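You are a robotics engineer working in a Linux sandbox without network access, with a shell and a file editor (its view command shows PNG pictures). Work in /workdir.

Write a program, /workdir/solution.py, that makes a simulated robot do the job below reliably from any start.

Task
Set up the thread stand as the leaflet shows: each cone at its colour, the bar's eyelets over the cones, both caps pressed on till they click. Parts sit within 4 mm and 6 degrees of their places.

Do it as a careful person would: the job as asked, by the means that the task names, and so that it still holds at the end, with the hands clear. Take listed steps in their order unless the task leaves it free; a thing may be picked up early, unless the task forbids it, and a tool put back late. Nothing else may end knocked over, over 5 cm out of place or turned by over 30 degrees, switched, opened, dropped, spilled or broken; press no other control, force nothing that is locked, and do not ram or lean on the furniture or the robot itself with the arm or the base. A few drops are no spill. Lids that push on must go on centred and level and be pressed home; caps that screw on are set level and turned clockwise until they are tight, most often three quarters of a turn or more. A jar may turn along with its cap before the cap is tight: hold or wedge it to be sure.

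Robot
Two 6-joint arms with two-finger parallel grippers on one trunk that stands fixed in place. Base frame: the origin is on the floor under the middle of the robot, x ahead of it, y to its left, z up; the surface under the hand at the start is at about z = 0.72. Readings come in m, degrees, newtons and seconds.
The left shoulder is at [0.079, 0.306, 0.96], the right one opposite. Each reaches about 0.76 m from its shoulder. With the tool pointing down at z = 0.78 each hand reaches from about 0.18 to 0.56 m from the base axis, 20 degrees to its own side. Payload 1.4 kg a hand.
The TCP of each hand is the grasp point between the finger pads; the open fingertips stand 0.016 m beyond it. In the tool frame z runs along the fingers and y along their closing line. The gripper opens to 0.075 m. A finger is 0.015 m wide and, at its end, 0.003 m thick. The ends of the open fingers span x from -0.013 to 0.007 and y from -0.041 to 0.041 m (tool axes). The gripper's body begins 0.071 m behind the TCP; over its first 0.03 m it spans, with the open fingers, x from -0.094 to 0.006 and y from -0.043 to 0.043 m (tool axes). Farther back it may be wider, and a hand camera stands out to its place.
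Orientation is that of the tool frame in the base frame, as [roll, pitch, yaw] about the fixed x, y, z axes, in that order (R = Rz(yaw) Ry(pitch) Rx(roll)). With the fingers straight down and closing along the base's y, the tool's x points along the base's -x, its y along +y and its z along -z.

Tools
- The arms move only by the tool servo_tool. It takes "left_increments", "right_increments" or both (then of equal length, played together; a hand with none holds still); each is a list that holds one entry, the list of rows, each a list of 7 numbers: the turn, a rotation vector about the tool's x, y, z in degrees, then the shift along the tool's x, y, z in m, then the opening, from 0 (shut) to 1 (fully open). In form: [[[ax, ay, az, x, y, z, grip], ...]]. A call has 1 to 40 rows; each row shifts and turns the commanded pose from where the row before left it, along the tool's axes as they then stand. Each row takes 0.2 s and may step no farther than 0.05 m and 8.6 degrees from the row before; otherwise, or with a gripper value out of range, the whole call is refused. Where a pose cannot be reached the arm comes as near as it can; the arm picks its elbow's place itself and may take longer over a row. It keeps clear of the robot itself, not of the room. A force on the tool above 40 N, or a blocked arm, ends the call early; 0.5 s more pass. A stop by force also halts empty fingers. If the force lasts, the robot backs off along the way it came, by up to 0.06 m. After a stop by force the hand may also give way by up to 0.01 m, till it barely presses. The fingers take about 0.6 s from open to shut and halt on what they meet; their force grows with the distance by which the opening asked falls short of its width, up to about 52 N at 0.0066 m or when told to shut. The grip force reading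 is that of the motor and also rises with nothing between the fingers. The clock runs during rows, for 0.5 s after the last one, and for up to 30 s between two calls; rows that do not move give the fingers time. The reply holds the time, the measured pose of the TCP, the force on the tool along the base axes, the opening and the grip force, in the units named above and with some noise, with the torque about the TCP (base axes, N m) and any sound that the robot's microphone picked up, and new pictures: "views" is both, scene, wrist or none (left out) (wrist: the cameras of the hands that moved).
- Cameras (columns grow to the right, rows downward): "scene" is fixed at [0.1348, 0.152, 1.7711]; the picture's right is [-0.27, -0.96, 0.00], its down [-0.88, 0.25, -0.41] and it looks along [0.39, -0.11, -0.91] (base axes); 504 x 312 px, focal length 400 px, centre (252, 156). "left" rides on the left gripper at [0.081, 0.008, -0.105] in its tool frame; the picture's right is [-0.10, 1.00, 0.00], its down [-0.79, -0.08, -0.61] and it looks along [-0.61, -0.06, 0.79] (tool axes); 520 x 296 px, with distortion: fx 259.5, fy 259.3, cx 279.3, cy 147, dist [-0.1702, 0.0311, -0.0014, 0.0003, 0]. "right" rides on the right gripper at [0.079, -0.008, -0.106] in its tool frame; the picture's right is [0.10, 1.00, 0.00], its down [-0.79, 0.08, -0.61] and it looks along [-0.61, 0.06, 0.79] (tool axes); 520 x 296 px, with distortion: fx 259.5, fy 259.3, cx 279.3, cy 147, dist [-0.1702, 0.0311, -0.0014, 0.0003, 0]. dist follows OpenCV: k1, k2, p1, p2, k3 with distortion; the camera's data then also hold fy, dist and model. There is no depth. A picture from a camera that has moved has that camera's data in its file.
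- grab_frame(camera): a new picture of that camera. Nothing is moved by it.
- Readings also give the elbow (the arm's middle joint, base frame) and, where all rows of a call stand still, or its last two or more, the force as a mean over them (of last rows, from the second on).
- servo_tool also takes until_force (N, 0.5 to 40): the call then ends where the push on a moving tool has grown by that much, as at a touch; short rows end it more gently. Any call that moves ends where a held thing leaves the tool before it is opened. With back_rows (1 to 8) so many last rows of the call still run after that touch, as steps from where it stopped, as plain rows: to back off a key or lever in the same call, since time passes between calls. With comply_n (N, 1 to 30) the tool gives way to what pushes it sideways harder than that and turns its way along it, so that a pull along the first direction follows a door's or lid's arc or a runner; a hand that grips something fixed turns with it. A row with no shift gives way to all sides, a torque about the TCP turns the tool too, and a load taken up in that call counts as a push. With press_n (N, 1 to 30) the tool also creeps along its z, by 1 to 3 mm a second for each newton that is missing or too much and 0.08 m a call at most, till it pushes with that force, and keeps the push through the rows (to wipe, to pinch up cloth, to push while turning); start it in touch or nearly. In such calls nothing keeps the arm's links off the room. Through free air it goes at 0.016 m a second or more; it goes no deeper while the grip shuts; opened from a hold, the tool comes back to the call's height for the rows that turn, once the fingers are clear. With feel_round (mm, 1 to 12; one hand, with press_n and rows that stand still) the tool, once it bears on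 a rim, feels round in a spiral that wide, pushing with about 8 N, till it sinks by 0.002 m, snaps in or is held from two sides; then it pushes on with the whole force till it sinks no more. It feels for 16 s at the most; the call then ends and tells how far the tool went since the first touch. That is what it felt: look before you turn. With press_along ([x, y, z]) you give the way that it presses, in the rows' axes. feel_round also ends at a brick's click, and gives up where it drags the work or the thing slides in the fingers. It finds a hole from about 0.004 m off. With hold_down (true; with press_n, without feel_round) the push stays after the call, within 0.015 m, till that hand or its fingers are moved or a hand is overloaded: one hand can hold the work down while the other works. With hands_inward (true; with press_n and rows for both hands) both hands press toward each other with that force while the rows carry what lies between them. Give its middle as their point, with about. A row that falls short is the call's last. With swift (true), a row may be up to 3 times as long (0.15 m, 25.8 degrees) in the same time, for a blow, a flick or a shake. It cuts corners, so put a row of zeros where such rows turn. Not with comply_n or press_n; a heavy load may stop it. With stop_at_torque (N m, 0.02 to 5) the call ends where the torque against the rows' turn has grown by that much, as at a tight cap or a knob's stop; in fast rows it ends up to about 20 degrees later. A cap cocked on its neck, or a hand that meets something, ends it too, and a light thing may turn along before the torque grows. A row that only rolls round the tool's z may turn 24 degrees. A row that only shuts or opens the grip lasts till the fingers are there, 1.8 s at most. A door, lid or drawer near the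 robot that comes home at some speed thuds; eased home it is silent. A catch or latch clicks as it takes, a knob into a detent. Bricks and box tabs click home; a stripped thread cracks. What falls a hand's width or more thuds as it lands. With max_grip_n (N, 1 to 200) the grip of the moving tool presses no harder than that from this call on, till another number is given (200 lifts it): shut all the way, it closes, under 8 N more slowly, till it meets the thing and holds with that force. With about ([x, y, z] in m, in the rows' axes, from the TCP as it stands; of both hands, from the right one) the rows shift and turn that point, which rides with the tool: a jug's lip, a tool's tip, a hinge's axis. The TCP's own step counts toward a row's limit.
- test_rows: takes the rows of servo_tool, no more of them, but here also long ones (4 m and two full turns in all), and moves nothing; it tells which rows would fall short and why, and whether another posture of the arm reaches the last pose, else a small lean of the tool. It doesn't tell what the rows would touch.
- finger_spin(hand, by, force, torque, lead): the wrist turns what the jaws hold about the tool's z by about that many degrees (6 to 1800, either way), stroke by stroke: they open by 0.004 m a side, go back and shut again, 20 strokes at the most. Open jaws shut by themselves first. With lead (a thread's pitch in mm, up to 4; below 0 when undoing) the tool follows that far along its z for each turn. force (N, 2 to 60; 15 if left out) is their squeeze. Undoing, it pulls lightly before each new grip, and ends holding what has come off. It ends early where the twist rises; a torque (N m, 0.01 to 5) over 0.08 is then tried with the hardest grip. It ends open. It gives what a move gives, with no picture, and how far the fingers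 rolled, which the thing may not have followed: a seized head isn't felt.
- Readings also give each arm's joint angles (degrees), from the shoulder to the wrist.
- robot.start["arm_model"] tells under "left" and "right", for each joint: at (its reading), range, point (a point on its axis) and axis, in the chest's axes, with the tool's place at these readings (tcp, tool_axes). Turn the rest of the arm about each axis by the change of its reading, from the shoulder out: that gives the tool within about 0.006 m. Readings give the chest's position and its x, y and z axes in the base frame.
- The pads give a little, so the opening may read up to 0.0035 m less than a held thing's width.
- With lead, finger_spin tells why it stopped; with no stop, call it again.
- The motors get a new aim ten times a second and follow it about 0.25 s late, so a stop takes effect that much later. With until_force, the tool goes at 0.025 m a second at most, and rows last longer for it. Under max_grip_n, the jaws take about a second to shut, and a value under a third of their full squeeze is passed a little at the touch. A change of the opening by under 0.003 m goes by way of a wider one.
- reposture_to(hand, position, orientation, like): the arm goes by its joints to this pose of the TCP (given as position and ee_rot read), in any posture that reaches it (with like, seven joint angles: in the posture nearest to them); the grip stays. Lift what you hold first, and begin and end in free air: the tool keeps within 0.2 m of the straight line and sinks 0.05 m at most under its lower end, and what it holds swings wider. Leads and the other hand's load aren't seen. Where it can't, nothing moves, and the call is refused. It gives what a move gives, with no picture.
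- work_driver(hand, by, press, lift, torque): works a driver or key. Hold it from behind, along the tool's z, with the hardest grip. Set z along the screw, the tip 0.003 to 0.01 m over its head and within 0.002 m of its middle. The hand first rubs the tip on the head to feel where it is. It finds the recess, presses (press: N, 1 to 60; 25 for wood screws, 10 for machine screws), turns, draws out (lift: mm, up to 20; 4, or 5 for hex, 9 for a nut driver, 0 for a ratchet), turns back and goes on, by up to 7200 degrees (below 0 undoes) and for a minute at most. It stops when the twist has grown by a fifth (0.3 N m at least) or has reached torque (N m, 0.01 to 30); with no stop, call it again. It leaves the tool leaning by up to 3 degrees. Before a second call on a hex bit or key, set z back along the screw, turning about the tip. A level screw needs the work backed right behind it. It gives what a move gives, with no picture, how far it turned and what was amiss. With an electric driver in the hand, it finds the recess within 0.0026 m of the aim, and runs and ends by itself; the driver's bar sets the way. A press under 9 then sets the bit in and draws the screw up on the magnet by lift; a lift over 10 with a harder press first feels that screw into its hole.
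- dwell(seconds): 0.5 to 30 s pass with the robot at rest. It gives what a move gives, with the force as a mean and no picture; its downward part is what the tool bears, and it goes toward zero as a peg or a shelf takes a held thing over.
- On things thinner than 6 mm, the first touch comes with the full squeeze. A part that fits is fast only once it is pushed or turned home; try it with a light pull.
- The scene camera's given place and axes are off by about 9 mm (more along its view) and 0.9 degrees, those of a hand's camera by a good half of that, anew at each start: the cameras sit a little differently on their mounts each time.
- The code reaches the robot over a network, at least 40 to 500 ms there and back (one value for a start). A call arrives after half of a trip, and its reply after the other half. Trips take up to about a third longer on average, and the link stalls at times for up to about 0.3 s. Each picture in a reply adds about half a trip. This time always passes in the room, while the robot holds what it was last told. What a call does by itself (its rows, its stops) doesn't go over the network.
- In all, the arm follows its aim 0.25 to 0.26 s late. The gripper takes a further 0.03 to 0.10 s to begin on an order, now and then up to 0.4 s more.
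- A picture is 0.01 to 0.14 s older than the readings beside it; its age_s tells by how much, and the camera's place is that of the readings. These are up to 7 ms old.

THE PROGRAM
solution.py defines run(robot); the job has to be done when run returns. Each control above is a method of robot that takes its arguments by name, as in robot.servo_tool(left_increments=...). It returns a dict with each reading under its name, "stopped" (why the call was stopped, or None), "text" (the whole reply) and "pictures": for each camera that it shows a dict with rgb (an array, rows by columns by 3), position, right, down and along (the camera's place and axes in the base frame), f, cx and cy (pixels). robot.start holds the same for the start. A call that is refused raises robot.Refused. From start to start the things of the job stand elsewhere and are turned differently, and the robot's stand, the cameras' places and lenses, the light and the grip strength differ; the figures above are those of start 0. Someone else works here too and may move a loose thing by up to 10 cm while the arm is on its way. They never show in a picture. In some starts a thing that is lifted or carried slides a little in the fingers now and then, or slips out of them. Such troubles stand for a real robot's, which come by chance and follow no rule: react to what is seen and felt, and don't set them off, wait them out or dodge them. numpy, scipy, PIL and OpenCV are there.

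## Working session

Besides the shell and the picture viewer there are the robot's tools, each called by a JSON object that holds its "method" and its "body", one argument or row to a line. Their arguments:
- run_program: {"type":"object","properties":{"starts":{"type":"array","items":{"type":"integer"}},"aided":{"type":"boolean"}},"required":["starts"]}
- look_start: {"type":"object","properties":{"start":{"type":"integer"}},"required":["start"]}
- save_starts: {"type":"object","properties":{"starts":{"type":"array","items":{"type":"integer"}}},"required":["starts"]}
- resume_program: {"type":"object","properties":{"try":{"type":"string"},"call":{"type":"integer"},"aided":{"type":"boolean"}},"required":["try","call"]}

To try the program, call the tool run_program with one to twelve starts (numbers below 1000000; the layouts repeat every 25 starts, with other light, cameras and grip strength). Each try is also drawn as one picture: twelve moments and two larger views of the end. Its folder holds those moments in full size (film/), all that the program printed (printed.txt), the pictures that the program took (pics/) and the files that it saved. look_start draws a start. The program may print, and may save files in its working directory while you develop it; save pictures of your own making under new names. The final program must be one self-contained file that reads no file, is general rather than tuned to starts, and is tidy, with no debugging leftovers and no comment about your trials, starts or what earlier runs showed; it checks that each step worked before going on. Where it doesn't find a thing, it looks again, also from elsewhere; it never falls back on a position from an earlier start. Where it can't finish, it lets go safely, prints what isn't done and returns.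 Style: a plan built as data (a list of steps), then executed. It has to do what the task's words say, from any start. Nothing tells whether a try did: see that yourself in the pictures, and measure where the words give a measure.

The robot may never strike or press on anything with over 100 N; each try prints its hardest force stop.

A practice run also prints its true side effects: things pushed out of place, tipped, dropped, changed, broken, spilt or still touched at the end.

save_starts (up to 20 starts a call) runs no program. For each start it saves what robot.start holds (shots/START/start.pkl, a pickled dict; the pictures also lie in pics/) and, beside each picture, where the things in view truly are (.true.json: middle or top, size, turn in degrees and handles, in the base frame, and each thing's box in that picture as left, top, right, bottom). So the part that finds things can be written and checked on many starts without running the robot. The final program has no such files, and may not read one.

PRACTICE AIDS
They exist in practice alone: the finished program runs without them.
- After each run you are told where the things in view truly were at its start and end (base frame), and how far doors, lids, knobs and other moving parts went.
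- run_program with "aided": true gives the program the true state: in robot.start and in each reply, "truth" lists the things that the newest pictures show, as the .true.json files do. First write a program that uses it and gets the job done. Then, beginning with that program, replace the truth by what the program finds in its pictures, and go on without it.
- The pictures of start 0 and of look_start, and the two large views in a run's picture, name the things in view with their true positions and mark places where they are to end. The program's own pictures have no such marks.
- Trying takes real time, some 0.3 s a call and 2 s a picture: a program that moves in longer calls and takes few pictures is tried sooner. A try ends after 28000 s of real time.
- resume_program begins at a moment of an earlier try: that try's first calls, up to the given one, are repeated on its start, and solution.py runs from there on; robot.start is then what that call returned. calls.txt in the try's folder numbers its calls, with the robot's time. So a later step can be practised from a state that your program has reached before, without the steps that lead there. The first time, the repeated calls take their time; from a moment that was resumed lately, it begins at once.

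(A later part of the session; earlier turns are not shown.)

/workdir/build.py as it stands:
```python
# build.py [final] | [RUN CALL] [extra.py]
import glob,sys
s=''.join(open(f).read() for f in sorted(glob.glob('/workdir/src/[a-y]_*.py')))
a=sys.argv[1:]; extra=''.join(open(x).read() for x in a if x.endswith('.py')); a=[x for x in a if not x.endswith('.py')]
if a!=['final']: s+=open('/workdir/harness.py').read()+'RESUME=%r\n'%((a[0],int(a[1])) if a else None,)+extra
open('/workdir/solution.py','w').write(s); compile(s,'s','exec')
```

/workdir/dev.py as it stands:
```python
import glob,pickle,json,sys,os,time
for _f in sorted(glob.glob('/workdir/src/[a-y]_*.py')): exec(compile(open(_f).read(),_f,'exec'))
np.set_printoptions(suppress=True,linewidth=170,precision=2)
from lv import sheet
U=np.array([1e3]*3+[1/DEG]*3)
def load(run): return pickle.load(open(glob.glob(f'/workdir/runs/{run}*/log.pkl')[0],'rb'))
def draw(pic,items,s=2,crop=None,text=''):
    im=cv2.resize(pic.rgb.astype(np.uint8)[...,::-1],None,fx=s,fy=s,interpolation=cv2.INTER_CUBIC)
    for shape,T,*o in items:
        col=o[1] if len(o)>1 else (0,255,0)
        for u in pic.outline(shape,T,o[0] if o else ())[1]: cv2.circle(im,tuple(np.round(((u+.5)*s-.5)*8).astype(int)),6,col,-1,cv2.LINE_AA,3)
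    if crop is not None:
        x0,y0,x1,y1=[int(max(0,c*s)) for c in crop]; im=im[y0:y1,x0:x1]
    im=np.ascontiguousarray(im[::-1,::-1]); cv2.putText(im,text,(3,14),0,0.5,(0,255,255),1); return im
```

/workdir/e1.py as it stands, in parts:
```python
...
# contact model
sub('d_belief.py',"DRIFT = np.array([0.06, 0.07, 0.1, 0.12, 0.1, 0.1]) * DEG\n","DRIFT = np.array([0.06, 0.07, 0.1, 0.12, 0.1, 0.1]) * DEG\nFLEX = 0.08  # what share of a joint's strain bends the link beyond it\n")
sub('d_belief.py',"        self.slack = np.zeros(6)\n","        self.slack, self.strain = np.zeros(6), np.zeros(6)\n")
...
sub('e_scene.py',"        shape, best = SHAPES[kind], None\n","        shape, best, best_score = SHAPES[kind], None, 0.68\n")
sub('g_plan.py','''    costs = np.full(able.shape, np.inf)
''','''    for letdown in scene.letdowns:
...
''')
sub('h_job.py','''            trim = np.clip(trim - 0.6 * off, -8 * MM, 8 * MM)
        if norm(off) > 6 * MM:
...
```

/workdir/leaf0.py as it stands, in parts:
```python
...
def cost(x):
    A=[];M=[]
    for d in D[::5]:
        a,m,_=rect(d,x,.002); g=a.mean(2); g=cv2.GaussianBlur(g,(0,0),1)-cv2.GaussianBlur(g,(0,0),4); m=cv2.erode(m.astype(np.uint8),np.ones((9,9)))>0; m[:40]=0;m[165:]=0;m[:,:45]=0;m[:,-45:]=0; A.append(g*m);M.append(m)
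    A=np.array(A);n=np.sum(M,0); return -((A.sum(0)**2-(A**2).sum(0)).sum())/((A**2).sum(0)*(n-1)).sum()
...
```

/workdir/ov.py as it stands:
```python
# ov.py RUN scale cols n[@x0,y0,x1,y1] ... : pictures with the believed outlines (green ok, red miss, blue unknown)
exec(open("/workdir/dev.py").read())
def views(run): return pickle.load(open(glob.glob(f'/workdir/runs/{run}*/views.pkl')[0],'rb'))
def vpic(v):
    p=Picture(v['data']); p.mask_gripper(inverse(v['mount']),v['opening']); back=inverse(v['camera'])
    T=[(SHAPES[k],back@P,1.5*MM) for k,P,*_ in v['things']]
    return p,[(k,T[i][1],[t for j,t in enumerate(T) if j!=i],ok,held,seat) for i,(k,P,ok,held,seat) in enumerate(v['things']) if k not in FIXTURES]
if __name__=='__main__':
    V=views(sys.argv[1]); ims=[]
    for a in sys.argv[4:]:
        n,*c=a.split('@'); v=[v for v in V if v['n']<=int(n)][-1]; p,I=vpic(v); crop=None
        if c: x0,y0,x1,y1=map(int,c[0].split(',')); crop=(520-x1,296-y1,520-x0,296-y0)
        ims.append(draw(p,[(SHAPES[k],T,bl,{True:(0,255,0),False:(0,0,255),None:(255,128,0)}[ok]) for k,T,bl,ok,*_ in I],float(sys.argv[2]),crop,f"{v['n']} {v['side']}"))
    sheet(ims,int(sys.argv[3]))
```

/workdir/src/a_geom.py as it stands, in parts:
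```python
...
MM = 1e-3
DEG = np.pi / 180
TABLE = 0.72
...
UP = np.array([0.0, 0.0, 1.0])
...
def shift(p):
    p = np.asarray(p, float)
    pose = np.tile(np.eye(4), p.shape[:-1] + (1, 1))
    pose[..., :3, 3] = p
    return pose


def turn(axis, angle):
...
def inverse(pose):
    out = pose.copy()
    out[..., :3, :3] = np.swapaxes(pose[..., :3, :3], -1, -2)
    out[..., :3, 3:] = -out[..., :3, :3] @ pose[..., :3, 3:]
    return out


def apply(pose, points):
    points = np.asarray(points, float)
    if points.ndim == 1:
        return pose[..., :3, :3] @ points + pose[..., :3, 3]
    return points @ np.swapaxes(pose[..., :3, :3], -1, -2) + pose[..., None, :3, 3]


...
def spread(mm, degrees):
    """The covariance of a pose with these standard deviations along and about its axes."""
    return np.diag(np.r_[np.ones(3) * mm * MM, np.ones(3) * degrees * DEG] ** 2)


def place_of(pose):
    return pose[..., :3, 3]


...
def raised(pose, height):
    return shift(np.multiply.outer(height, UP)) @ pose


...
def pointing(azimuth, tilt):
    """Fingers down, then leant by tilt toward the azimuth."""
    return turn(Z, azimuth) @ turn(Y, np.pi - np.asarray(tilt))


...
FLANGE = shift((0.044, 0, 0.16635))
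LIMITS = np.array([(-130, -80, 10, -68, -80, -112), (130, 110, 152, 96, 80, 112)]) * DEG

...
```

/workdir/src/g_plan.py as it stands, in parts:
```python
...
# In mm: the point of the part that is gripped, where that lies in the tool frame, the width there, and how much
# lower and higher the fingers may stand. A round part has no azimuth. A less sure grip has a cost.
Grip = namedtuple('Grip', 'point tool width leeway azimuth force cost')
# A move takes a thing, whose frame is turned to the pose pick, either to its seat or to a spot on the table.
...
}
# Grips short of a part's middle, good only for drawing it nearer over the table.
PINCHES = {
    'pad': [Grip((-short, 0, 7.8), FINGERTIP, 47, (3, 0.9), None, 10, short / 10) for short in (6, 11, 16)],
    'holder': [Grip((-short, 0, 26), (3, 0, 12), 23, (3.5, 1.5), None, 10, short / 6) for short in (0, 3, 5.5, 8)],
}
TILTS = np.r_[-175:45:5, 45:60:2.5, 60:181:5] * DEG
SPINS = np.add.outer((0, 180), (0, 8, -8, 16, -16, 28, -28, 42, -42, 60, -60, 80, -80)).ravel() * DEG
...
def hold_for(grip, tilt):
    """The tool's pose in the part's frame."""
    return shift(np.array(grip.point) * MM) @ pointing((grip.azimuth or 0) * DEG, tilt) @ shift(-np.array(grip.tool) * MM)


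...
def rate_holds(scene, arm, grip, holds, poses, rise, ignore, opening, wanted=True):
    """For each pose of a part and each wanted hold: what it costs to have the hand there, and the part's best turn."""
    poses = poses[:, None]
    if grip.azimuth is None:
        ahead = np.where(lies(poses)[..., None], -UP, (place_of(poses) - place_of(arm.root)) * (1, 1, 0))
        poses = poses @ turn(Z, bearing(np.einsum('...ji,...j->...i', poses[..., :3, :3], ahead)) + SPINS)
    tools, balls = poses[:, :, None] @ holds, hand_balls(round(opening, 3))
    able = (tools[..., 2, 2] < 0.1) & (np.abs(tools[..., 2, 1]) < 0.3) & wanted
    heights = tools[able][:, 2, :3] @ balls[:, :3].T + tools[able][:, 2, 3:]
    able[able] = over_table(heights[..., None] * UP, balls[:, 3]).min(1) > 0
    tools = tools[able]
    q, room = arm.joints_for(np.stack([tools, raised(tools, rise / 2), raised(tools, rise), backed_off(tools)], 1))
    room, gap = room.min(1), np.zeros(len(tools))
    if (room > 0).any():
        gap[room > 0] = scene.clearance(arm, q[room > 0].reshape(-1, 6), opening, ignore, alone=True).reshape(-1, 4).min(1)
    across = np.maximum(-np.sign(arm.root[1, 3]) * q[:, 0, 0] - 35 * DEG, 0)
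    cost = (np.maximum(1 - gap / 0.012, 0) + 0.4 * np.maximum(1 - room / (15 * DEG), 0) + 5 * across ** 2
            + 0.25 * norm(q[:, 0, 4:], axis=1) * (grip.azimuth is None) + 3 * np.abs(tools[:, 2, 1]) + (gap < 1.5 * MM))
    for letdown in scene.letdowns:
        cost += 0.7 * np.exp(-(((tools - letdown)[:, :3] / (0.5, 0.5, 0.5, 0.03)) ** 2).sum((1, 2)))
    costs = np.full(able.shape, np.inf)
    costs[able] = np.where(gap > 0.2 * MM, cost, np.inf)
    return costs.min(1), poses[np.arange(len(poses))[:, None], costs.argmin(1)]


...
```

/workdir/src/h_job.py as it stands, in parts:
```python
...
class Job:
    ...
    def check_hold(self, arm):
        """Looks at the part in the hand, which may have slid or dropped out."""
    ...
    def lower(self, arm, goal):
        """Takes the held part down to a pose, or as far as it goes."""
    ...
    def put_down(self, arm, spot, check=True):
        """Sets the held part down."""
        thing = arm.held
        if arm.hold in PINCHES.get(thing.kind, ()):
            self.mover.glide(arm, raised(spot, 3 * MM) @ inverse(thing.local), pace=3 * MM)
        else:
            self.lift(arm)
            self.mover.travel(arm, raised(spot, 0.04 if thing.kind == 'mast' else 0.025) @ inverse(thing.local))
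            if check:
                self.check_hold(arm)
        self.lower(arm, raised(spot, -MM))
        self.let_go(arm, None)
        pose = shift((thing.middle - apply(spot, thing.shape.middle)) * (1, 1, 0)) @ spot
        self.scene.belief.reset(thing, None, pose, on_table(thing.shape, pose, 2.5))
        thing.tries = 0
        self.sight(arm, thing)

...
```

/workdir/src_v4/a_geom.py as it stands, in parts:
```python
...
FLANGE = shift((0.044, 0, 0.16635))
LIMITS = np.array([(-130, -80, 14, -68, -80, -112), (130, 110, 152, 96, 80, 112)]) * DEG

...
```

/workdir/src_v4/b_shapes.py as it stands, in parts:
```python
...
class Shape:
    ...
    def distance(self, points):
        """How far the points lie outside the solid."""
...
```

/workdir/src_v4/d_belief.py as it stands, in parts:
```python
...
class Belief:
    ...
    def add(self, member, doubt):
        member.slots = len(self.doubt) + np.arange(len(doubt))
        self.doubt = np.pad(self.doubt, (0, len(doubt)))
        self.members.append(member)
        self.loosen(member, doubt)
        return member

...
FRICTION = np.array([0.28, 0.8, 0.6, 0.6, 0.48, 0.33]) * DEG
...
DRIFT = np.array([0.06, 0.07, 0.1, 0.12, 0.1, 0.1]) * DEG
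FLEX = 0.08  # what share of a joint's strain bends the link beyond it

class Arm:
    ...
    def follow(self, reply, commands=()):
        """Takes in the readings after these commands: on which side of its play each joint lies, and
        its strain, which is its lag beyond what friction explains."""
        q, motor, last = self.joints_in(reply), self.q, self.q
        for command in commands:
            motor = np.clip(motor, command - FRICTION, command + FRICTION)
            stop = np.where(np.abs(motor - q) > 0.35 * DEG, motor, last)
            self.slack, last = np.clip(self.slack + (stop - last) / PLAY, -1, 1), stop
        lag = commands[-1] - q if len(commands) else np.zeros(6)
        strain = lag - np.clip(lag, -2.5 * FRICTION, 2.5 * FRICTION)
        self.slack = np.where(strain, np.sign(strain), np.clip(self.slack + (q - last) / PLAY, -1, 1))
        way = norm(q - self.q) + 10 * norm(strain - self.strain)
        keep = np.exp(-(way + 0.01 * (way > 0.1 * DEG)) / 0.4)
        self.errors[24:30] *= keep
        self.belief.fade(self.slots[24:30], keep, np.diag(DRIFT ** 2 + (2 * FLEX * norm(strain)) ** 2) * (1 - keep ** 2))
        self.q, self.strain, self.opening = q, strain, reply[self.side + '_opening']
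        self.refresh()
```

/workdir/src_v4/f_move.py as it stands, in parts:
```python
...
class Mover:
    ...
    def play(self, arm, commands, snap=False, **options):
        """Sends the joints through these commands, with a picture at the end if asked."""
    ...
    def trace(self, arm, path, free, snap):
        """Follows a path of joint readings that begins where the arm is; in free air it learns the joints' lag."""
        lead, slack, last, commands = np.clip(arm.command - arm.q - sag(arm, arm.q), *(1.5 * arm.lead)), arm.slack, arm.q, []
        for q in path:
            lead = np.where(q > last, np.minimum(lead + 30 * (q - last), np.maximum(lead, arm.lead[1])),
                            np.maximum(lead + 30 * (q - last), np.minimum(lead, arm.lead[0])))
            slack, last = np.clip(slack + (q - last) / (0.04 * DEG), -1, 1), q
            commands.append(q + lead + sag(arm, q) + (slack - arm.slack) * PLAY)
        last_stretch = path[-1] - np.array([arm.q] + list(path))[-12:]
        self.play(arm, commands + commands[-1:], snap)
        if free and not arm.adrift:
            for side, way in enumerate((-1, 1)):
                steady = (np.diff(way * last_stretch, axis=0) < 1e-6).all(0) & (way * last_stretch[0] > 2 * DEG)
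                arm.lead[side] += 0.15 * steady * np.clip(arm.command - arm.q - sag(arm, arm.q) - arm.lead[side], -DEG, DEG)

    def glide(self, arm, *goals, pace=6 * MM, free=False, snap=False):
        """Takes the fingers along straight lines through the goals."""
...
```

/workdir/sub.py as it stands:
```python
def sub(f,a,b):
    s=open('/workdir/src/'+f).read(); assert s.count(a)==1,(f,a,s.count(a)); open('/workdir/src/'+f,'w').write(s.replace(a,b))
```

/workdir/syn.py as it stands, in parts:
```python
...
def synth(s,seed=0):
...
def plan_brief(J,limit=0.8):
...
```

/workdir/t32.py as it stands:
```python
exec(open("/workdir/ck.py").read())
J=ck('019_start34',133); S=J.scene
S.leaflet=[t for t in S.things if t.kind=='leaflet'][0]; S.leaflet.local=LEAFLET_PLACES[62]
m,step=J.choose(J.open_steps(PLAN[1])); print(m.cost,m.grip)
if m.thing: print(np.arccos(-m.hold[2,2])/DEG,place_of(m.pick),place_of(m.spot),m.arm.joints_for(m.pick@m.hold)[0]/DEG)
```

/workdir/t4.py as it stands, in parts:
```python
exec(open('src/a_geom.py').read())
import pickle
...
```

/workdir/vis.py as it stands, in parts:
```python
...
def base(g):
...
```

```bash
cd /workdir && python - <<'E'
from sub import sub
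sub('a_geom.py',"(-130, -80, 10, -68","(-130, -80, 14, -68")
sub('g_plan.py',"""# lower and higher the fingers may stand. A round part has no azimuth. A less sure grip has a cost.
Grip = namedtuple('Grip', 'point tool width leeway azimuth force cost')""","""# lower and higher the fingers may stand. A round part has no azimuth. A less sure grip has a cost.
Grip = namedtuple('Grip', 'point tool width leeway azimuth force cost roll', defaults=[0])""")
sub('g_plan.py',"""# Grips short of a part's middle, good only for drawing it nearer over the table.""","""# Grips that reach farther, short of a part's middle or with a rolled hand; good only for drawing it over the table.""")
sub('g_plan.py',"""    'holder': [Grip((-short, 0, 26), (3, 0, 12), 23, (3.5, 1.5), None, 10, short / 6) for short in (0, 3, 5.5, 8)],""",
"""    'holder': [Grip((0, 0, 22), (1, 0, 12), 26, (3.5, 2), None, 10, abs(roll) / 50, roll * side)
               for roll in (25, 32, 39, 46) for side in (1, -1)],""".replace('abs(roll)','roll'))
sub('g_plan.py',"45:60:2.5, 60:181:5","45:70:2.5, 70:181:5")
sub('g_plan.py',"""    return shift(np.array(grip.point) * MM) @ pointing((grip.azimuth or 0) * DEG, tilt) @ shift(-np.array(grip.tool) * MM)""",
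"""    facing = pointing((grip.azimuth or 0) * DEG, tilt) @ turn(Z, grip.roll * DEG)
    return shift(np.array(grip.point) * MM) @ facing @ shift(-np.array(grip.tool) * MM)""")
sub('g_plan.py',"""    able = (tools[..., 2, 2] < 0.1) & (np.abs(tools[..., 2, 1]) < 0.3) & wanted
""","""    askew = np.abs(tools[..., 2, 1] - holds[:, 2, 1])
    able = (tools[..., 2, 2] < 0.1) & (askew < 0.3) & wanted
""")
sub('g_plan.py',"+ 3 * np.abs(tools[:, 2, 1]) +","+ 3 * askew[able] +")
sub('d_belief.py',"""        strain = lag - np.clip(lag, -2.5 * FRICTION, 2.5 * FRICTION)
""","""        bound = 2.5 * FRICTION * (1 + (STRETCHED / 1.5 / max(q[2], LIMITS[0, 2])) ** 4)
        strain = lag - np.clip(lag, -bound, bound)
""")
sub('d_belief.py',"""FLEX = 0.08 ""","""STRETCHED = 30 * DEG  # with the elbow bent less than this, the joints trail more and settle slowly
FLEX = 0.08 """)
sub('f_move.py',"self.play(arm, commands + commands[-1:], snap)","self.play(arm, commands + commands[-1:] * (8 if path[-1][2] < STRETCHED else 1), snap)")
E
python t32.py; for k in 0 1 2; do python syn.py $k 9; done; python build.py 019_start34 133
```

```text
1.4479868275987942 Grip(point=(0, 0, 22), tool=(1, 0, 12), width=26, leeway=(3.5, 2), azimuth=None, force=10, cost=0.78, roll=39)
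59.99999999999998 [ 0.78 -0.36  0.72] [ 0.74 -0.36  0.72] [-2.94 85.49 23.38 10.21 15.71 47.46]
9 ['cap'] holder3R c1.99 drag
9 ['cap'] holder3R c1.98 drag
9 ['cap'] holder3R c1.64 drag
```

{"method": "resume_program", "body": {
  "try": "019_start34",
  "call": 133
}}

```text
start 34: the program ran to its end; ended at 993 s after 144 calls; force stops 0; side effects: none; picture: runs/023_start34/film.png
truly, at the start (base frame, m): cone pad middle [0.535, -0.139, 0.724], turned -65.0 degrees; cone holder middle [0.486, -0.331, 0.735], turned -167.0 degrees; thread cone middle [0.436, 0.327, 0.767], turned 113.0 degrees; cone pad middle [0.543, -0.399, 0.724], turned -49.0 degrees; cone holder middle [0.79, -0.354, 0.735], turned -28.0 degrees; thread cone middle [0.458, 0.432, 0.767], turned 102.0 degrees; cone pad middle [0.708, -0.249, 0.724], turned 44.0 degrees; cone holder middle [0.456, -0.141, 0.735], turned -168.0 degrees; thread cone middle [0.457, 0.245, 0.767], turned 115.0 degrees; cone pad middle [0.455, -0.253, 0.724], turned 3.0 degrees; cone holder middle [0.465, -0.394, 0.735], turned 22.0 degrees; thread cone middle [0.635, 0.387, 0.767], turned -130.0 degrees; mast middle [0.759, 0.42, 0.817], turned -25.0 degrees; mast middle [0.729, 0.355, 0.817], turned -25.0 degrees; guide bar middle [0.444, 0.07, 0.726], turned -90.0 degrees; mast cap middle [0.394, -0.354, 0.728], turned 66.0 degrees
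truly, at the end (base frame, m): cone pad middle [0.557, 0.181, 0.738], turned -27.0 degrees; thread cone middle [0.556, 0.181, 0.789], turned 96.0 degrees; cone pad middle [0.555, -0.044, 0.738], turned 50.0 degrees; thread cone middle [0.556, 0.105, 0.789], turned 62.0 degrees; cone pad middle [0.556, 0.031, 0.738], turned 62.0 degrees; thread cone middle [0.556, 0.031, 0.789], turned 96.0 degrees; cone pad middle [0.555, 0.106, 0.738], turned 53.0 degrees; thread cone middle [0.555, -0.045, 0.789], turned -174.0 degrees; mast middle [0.611, -0.007, 0.827], turned -65.0 degrees; mast middle [0.612, 0.143, 0.827], turned -45.0 degrees; guide bar middle [0.586, 0.068, 0.905], turned -90.0 degrees; mast cap middle [0.612, 0.143, 0.92], turned 136.0 degrees; mast cap middle [0.611, -0.007, 0.92], turned -78.0 degrees; iron middle [0.524, 0.619, 0.936], turned 0.0 degrees
```

```bash
cd /workdir && head -14 runs/023_start34/out.txt | cut -c1-200; python sm.py 023 | sed -E 's/\{[0-9]+ held True [^}]*\}/h/g; s/np\.(float|int)64//g'; python ov.py 023_start34 1.2 3 135 136 137 139 140 141
```

```text
133 CHECKPOINT t=463 real=0
133 == ('holder', 3) ('relay', array([ 0.74, -0.36,  0.72]), np.float64(0.02768687775123709)) right (0, 0, 22) cost 1.45 tilt 60 [ 0.78 -0.36  0.72] lean 0
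135 grasp off [-1.97  1.22 -1.33] strain 0.9
136 opening 27.2
138 lower [ 2.34 -0.55  6.19]
139 lower [ 3.9  -0.28  6.14]
141 CHECKPOINT t=507 real=59
141 == ('holder', 3) direct right (0, 0, 23.5) cost 1.52 tilt 57 [ 0.77 -0.36  0.72] lean 0
143 grasp off [-1.29  0.77 -1.02] strain 0.0
144 opening 24.099999999999998
146 held True [ 0.57 -0.7   0.8  -1.52  0.4   0.04]
147 aim [-3.02 -0.81 -3.66] 0.4 deg
148 aim [-1.74 -1.38 -2.75] 0.6 deg
149 aim [-1.03  0.44 -0.63] 0.7 deg
##### 023_start34 277 END real=857
133 holder3 r RELAY c1.45 t60 gll | 141 holder3 r c1.52 t57 g h aaael | 153 cone3 l c0.07 t35 gael | 164 cone2 l c0.04 t30 gggaael | 177 cone1 l c0.01 t25 gggael | 189 cone0 l c0.01 t25 gael | 199 mast0 l c0.06 t57 gaaael | 211 mast1 l c0.11 t68 gaaeeaaael | 227 bar0 l c0.55 t35 gaell | 238 cap1 r c0.27 t45 gaaael*p | 253 cap0 r RELAY c0.90 t25 ggl | 262 cap0 l c0.50 t35 ggael*p
```

View /workdir/v/a.png

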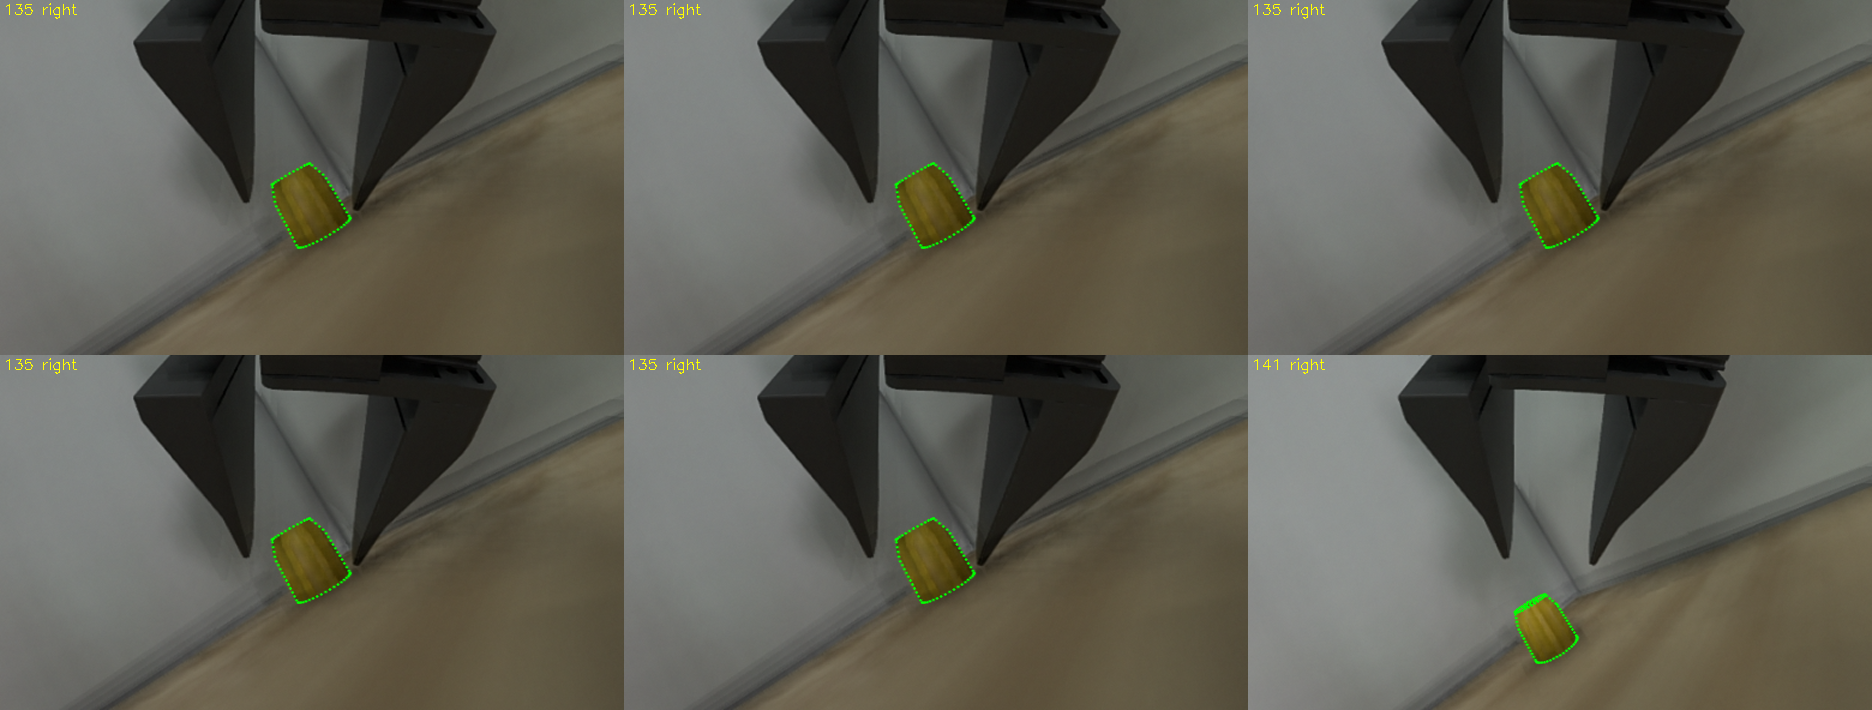

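```bash
cd /workdir && python - <<'E'
from sub import sub
sub('h_job.py','''            self.mover.glide(arm, raised(spot, 3 * MM) @ inverse(thing.local), pace=3 * MM)
''','''            self.mover.glide(arm, raised(spot, 2 * MM) @ inverse(thing.local), pace=3 * MM)
''')
sub('h_job.py','''                self.check_hold(arm)
        self.lower(arm, raised(spot, -MM))
''','''                self.check_hold(arm)
            self.lower(arm, raised(spot, -MM))
''')
E
cat > syn2.py <<'E'
exec(open("/workdir/syn.py").read().split("if __name__=='__main__':\n    for s in (map")[0])
def cross(n):
    rng=np.random.default_rng(n); J=synth(n%25,1+n//25); S=J.scene
    new=np.array([rng.choice([.457,.507,.557]),rng.choice([-.03,.02,.07]),TABLE]); d=shift(new-place_of(S.base.pose))
    for t in S.things:
        if t.parent is None and t.kind!='trunk': t.local=d@t.local
    for _ in range(500):
        p=apply(S.base.pose,(rng.uniform(-.17,.04),rng.uniform(-.47,-.22),0))
        if S.distance(p[None]+5*MM*UP)[0]>0.032: S.add('cap',None,shift(p),spread(0,0)).sightings=5; break
    return J
if __name__=='__main__':
    for n in range(int(sys.argv[1]),int(sys.argv[2])):
        J=cross(n); print(n,n%25,place_of(J.scene.base.pose)[:2],plan_brief(J,1.2),flush=True)
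E
(OMP_NUM_THREADS=1 OPENBLAS_NUM_THREADS=1 nice python syn2.py 0 125 > /tmp/cross1.txt 2>&1 &) ; python sm.py 018 | sed -E 's/\{[0-9]+ held True [^}]*\}/h/g; s/np\.(float|int)64//g' | cut -c1-5000; ls runs/018_start1/ck runs/018_start4/ck
```

```text
##### 018_start1 215 END real=1157
15 pad0 r c0.34 t25  {17    misses [('pad', 0.17, 78, 5.4, -1), ('pad', 0.24, 68, 16.2, -1), ('pad', 0.1, 81, 0.3, 1.0)]}  {18 MISHAP the pad is not where it was}  {18 seek pad [ 0.49 -0.3   0.72]}  {19 look at [ 0.49 -0.3   0.74] right 0 [ 0.33 -0.3   0.96]}  {20 look at [ 0.49 -0.3   0.74] right 60 [ 0.37 -0.4   0.96]}  {21 look at [ 0.41 -0.28  0.72] right -30 [ 0.31 -0.25  0.87]}  {22 found True [(array([ 0.32, -0.38,  0.72]), (0.004953775984561985), (3)), (array([ 0.41, -0.43,  0.72]), (0.011292859196163504), (5)), (array([ 0.32, -0.29,  0.72}  | 22 pad0 r c0.34 t25 g {29 FORCED DROP pad [0.47 0.05 0.82]}  {29 mishap in fit: the held thing left the tool}  {29 MISHAP the held thing left the tool}  {31 seek pad [0.47 0.05 0.83]}  {35 look at [0.47 0.05 0.74] left 0 [0.37 0.11 0.98]}  {37 look at [ 0.46 -0.02  0.74] right -30 [ 0.38 -0.08  0.89]}  {38 found True [(array([ 0.32, -0.38,  0.72]), (0.014316377096566794), (5)), (array([ 0.41, -0.43,  0.72]), (0.035783577948087786), (8)), (array([ 0.32, -0.29,  0.72}  | 38 pad0 r c0.34 t25 g h ael | 48 pad1 r c0.49 t15 ggaaaelll {63 seated True [ 0.27  0.48  5.12  0.05  0.72 -0.  ]}  | 63 pad1 r c0.84 t10 ggaaellpp {77 mishap in fit: the pad does not go home} aellpp {86 mishap in fit: the pad does not go home} aaaeellpp {98 mishap in fit: the pad does not go home}  {98 MISHAP the pad does not go home} l | 103 pad2 r c0.49 t5 gaaell {115 seated True [ 0.44  0.48  4.7   0.3   0.36 -0.  ]}  | 115 pad3 r c1.20 t5 g h a {122    misses [('pad', 0.53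, 49, 0.3, 0.62)]}  h el {125    misses [('pad', 0.55, 50, 0.2, 0.62)]}  | 125 pad2 r c1.33 t10 gg {131    misses [('pad', 0.16, 49, 0.2, 0.6)]} ael {136 seek pad [0.45 0.   0.74]}  {138 look at [0.45 0.   0.74] left 0 [0.33 0.1  0.96]}  {138    misses [('pad', 0.05, 60, 0.5, 0.74)]}  {139 look at [0.45 0.04 0.74] left -30 [0.39 0.13 0.89]}  {140 look at [0.45 0.04 0.74] left 40 [0.37 0.11 0.89]}  {140 found True [(array([0.45, 0.04, 0.74]), (12.272962885983056), (3))]}  | 140 pad1 r c1.02 t10 lean 12 gaaael | 153 holder0 r c0.13 t25 g {160 FORCED DROP holder [ 0.53 -0.09  0.79]}  {160 mishap in fit: the held thing left the tool}  {160 MISHAP the held thing left the tool}  {162 seek holder [ 0.53 -0.09  0.8 ]}  {165 look at [ 0.53 -0.09  0.74] right 0 [ 0.39 -0.15  0.96]}  {166 look at [ 0.54 -0.17  0.74] right -30 [ 0.44 -0.16  0.89]}  {167 look at [ 0.54 -0.17  0.74] right 40 [ 0.45 -0.21  0.89]}  {167 found True [(array([ 0.49, -0.23,  0.73]), (0.03734697992925856), (29)), (array([ 0.65, -0.38,  0.73]), (0.089700596877469), (18)), (array([ 0.61, -0.31,  0.73]}  | 167 holder0 r c0.14 t25 gael | 177 holder1 r c0.03 t25 gael | 187 holder2 r c0.04 t30 gaael | 198 holder3 r RELAY c2.52 t85 lean 69 gg {201 MISHAP the fingers did not get round the holder}  | 201 holder3 r RELAY c3.48 t115 lean 68  {203    misses [('holder', 0.7, 51, 6.1, -1), ('holder', 0.69, 51, 18.1, -1), ('holder', 0.7, 51, 6.1, 0.73)]}  {204 MISHAP the holder is not where it was}  {204 seek holder [ 0.54 -0.17  0.74]}  {205 look at [ 0.54 -0.17  0.74] right 0 [ 0.39 -0.21  0.96]}  {206 look at [ 0.54 -0.17  0.74] right 60 [ 0.45 -0.3   0.96]}  {207 look at [ 0.54 -0.17  0.74] right -30 [ 0.44 -0.18  0.89]}  {208 look at [ 0.54 -0.17  0.74] right 40 [ 0.44 -0.25  0.87]}  {208 found True [(array([ 0.55, -0.17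,  0.74]), (74.58697787403368), (2))]}  {208 seek holder [ 0.55 -0.17  0.74]}  {209 look at [ 0.55 -0.17  0.74] right 0 [ 0.4  -0.21  0.96]}  {210 look at [ 0.55 -0.17  0.74] right -30 [ 0.42 -0.16  0.87]}  {211 look at [ 0.55 -0.17  0.74] right 40 [ 0.43 -0.23  0.87]}  {212 look at [ 0.55 -0.17  0.74] right 60 [ 0.46 -0.3   0.96]}  {213 look at [ 0.54 -0.17  0.74] right -30 [ 0.44 -0.18  0.89]}  {214 look at [ 0.54 -0.17  0.74] right 40 [ 0.44 -0.25  0.87]}  {214 found True [(array([ 0.55, -0.17,  0.74]), (75.99189128895078), (2))]} 
##### 018_start4 144 END real=667
15 pad0 r c0.49 t40  {17    misses [('pad', 0.18, 81, 4.8, -1), ('pad', 0.29, 59, 14.4, -1), ('pad', 0.1, 81, 0.6, 1.0)]}  {18 MISHAP the pad is not where it was}  | 18 pad0 r c0.49 t40 g {25 FORCED DROP pad [ 0.56 -0.1   0.81]}  {25 mishap in fit: the held thing left the tool}  {25 MISHAP the held thing left the tool}  {27 seek pad [ 0.56 -0.1   0.81]}  {30 look at [ 0.56 -0.1   0.74] right 0 [ 0.42 -0.16  0.96]}  {31 look at [ 0.55 -0.18  0.72] right -30 [ 0.45 -0.17  0.87]}  {32 found True [(array([ 0.68, -0.26,  0.72]), (0.038176694516617274), (12)), (array([ 0.37, -0.18,  0.72]), (0.01923571295954778), (4)), (array([ 0.36, -0.28,  0.72}  | 32 pad0 r c0.49 t40 ggg h aaell | 46 pad1 r c0.24 t25 g h aael | 57 pad2 r c0.21 t15 g h aaael | 69 pad3 r c0.34 t35 ggggael | 82 holder0 r c0.23 t40 ggg {91 FORCED DROP holder [0.51 0.12 0.82]}  {91 mishap in fit: the held thing left the tool}  {91 MISHAP the held thing left the tool}  {93 seek holder [0.51 0.12 0.83]}  {97 look at [0.51 0.12 0.74] left 0 [0.37 0.17 0.96]}  {98 look at [0.54 0.12 0.74] left -30 [0.46 0.19 0.89]}  {99 look at [0.54 0.12 0.74] left 40 [0.44 0.11 0.89]}  {101 look at [ 0.57 -0.23  0.73] right -30 [ 0.47 -0.21  0.88]}  {102 look at [ 0.57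 -0.23  0.73] right 40 [ 0.49 -0.3   0.88]}  {104 look at [0.54 0.12 0.75] left -30 [0.46 0.19 0.89]}  {106 look at [ 0.36 -0.33  0.74] right -30 [ 0.27 -0.28  0.89]}  {107 look at [ 0.36 -0.33  0.74] right 40 [ 0.27 -0.37  0.89]}  {107 found True [(array([ 0.58, -0.25,  0.73]), (0.03633384858383913), (30)), (array([ 0.52, -0.35,  0.73]), (0.08187014083950839), (20)), (array([ 0.36, -0.35,  0.7}  | 107 holder0 r c0.37 t40 gael | 117 holder1 r c0.04 t25 gggael | 129 holder2 r c0.02 t25 ggael {140 seek holder [0.54 0.12 0.75]}  {142 look at [0.54 0.12 0.74] left 0 [0.39 0.17 0.96]}  {143 look at [0.54 0.12 0.75] left -30 [0.46 0.19 0.89]}  {144 found True [(array([0.54, 0.12, 0.75]), (91.73881660208033), (2))]} 
runs/018_start1/ck:
103.pkl
115.pkl
125.pkl
136.pkl
140.pkl
15.pkl
153.pkl
162.pkl
167.pkl
177.pkl
18.pkl
187.pkl
198.pkl
201.pkl
204.pkl
208.pkl
214.pkl
22.pkl
31.pkl
38.pkl
48.pkl
63.pkl

runs/018_start4/ck:
107.pkl
117.pkl
129.pkl
140.pkl
144.pkl
15.pkl
18.pkl
27.pkl
32.pkl
46.pkl
57.pkl
69.pkl
82.pkl
93.pkl
```

```bash
cd /workdir && python build.py && cat /tmp/cross1.txt
```

```text
0 0 [0.56 0.02] 
```

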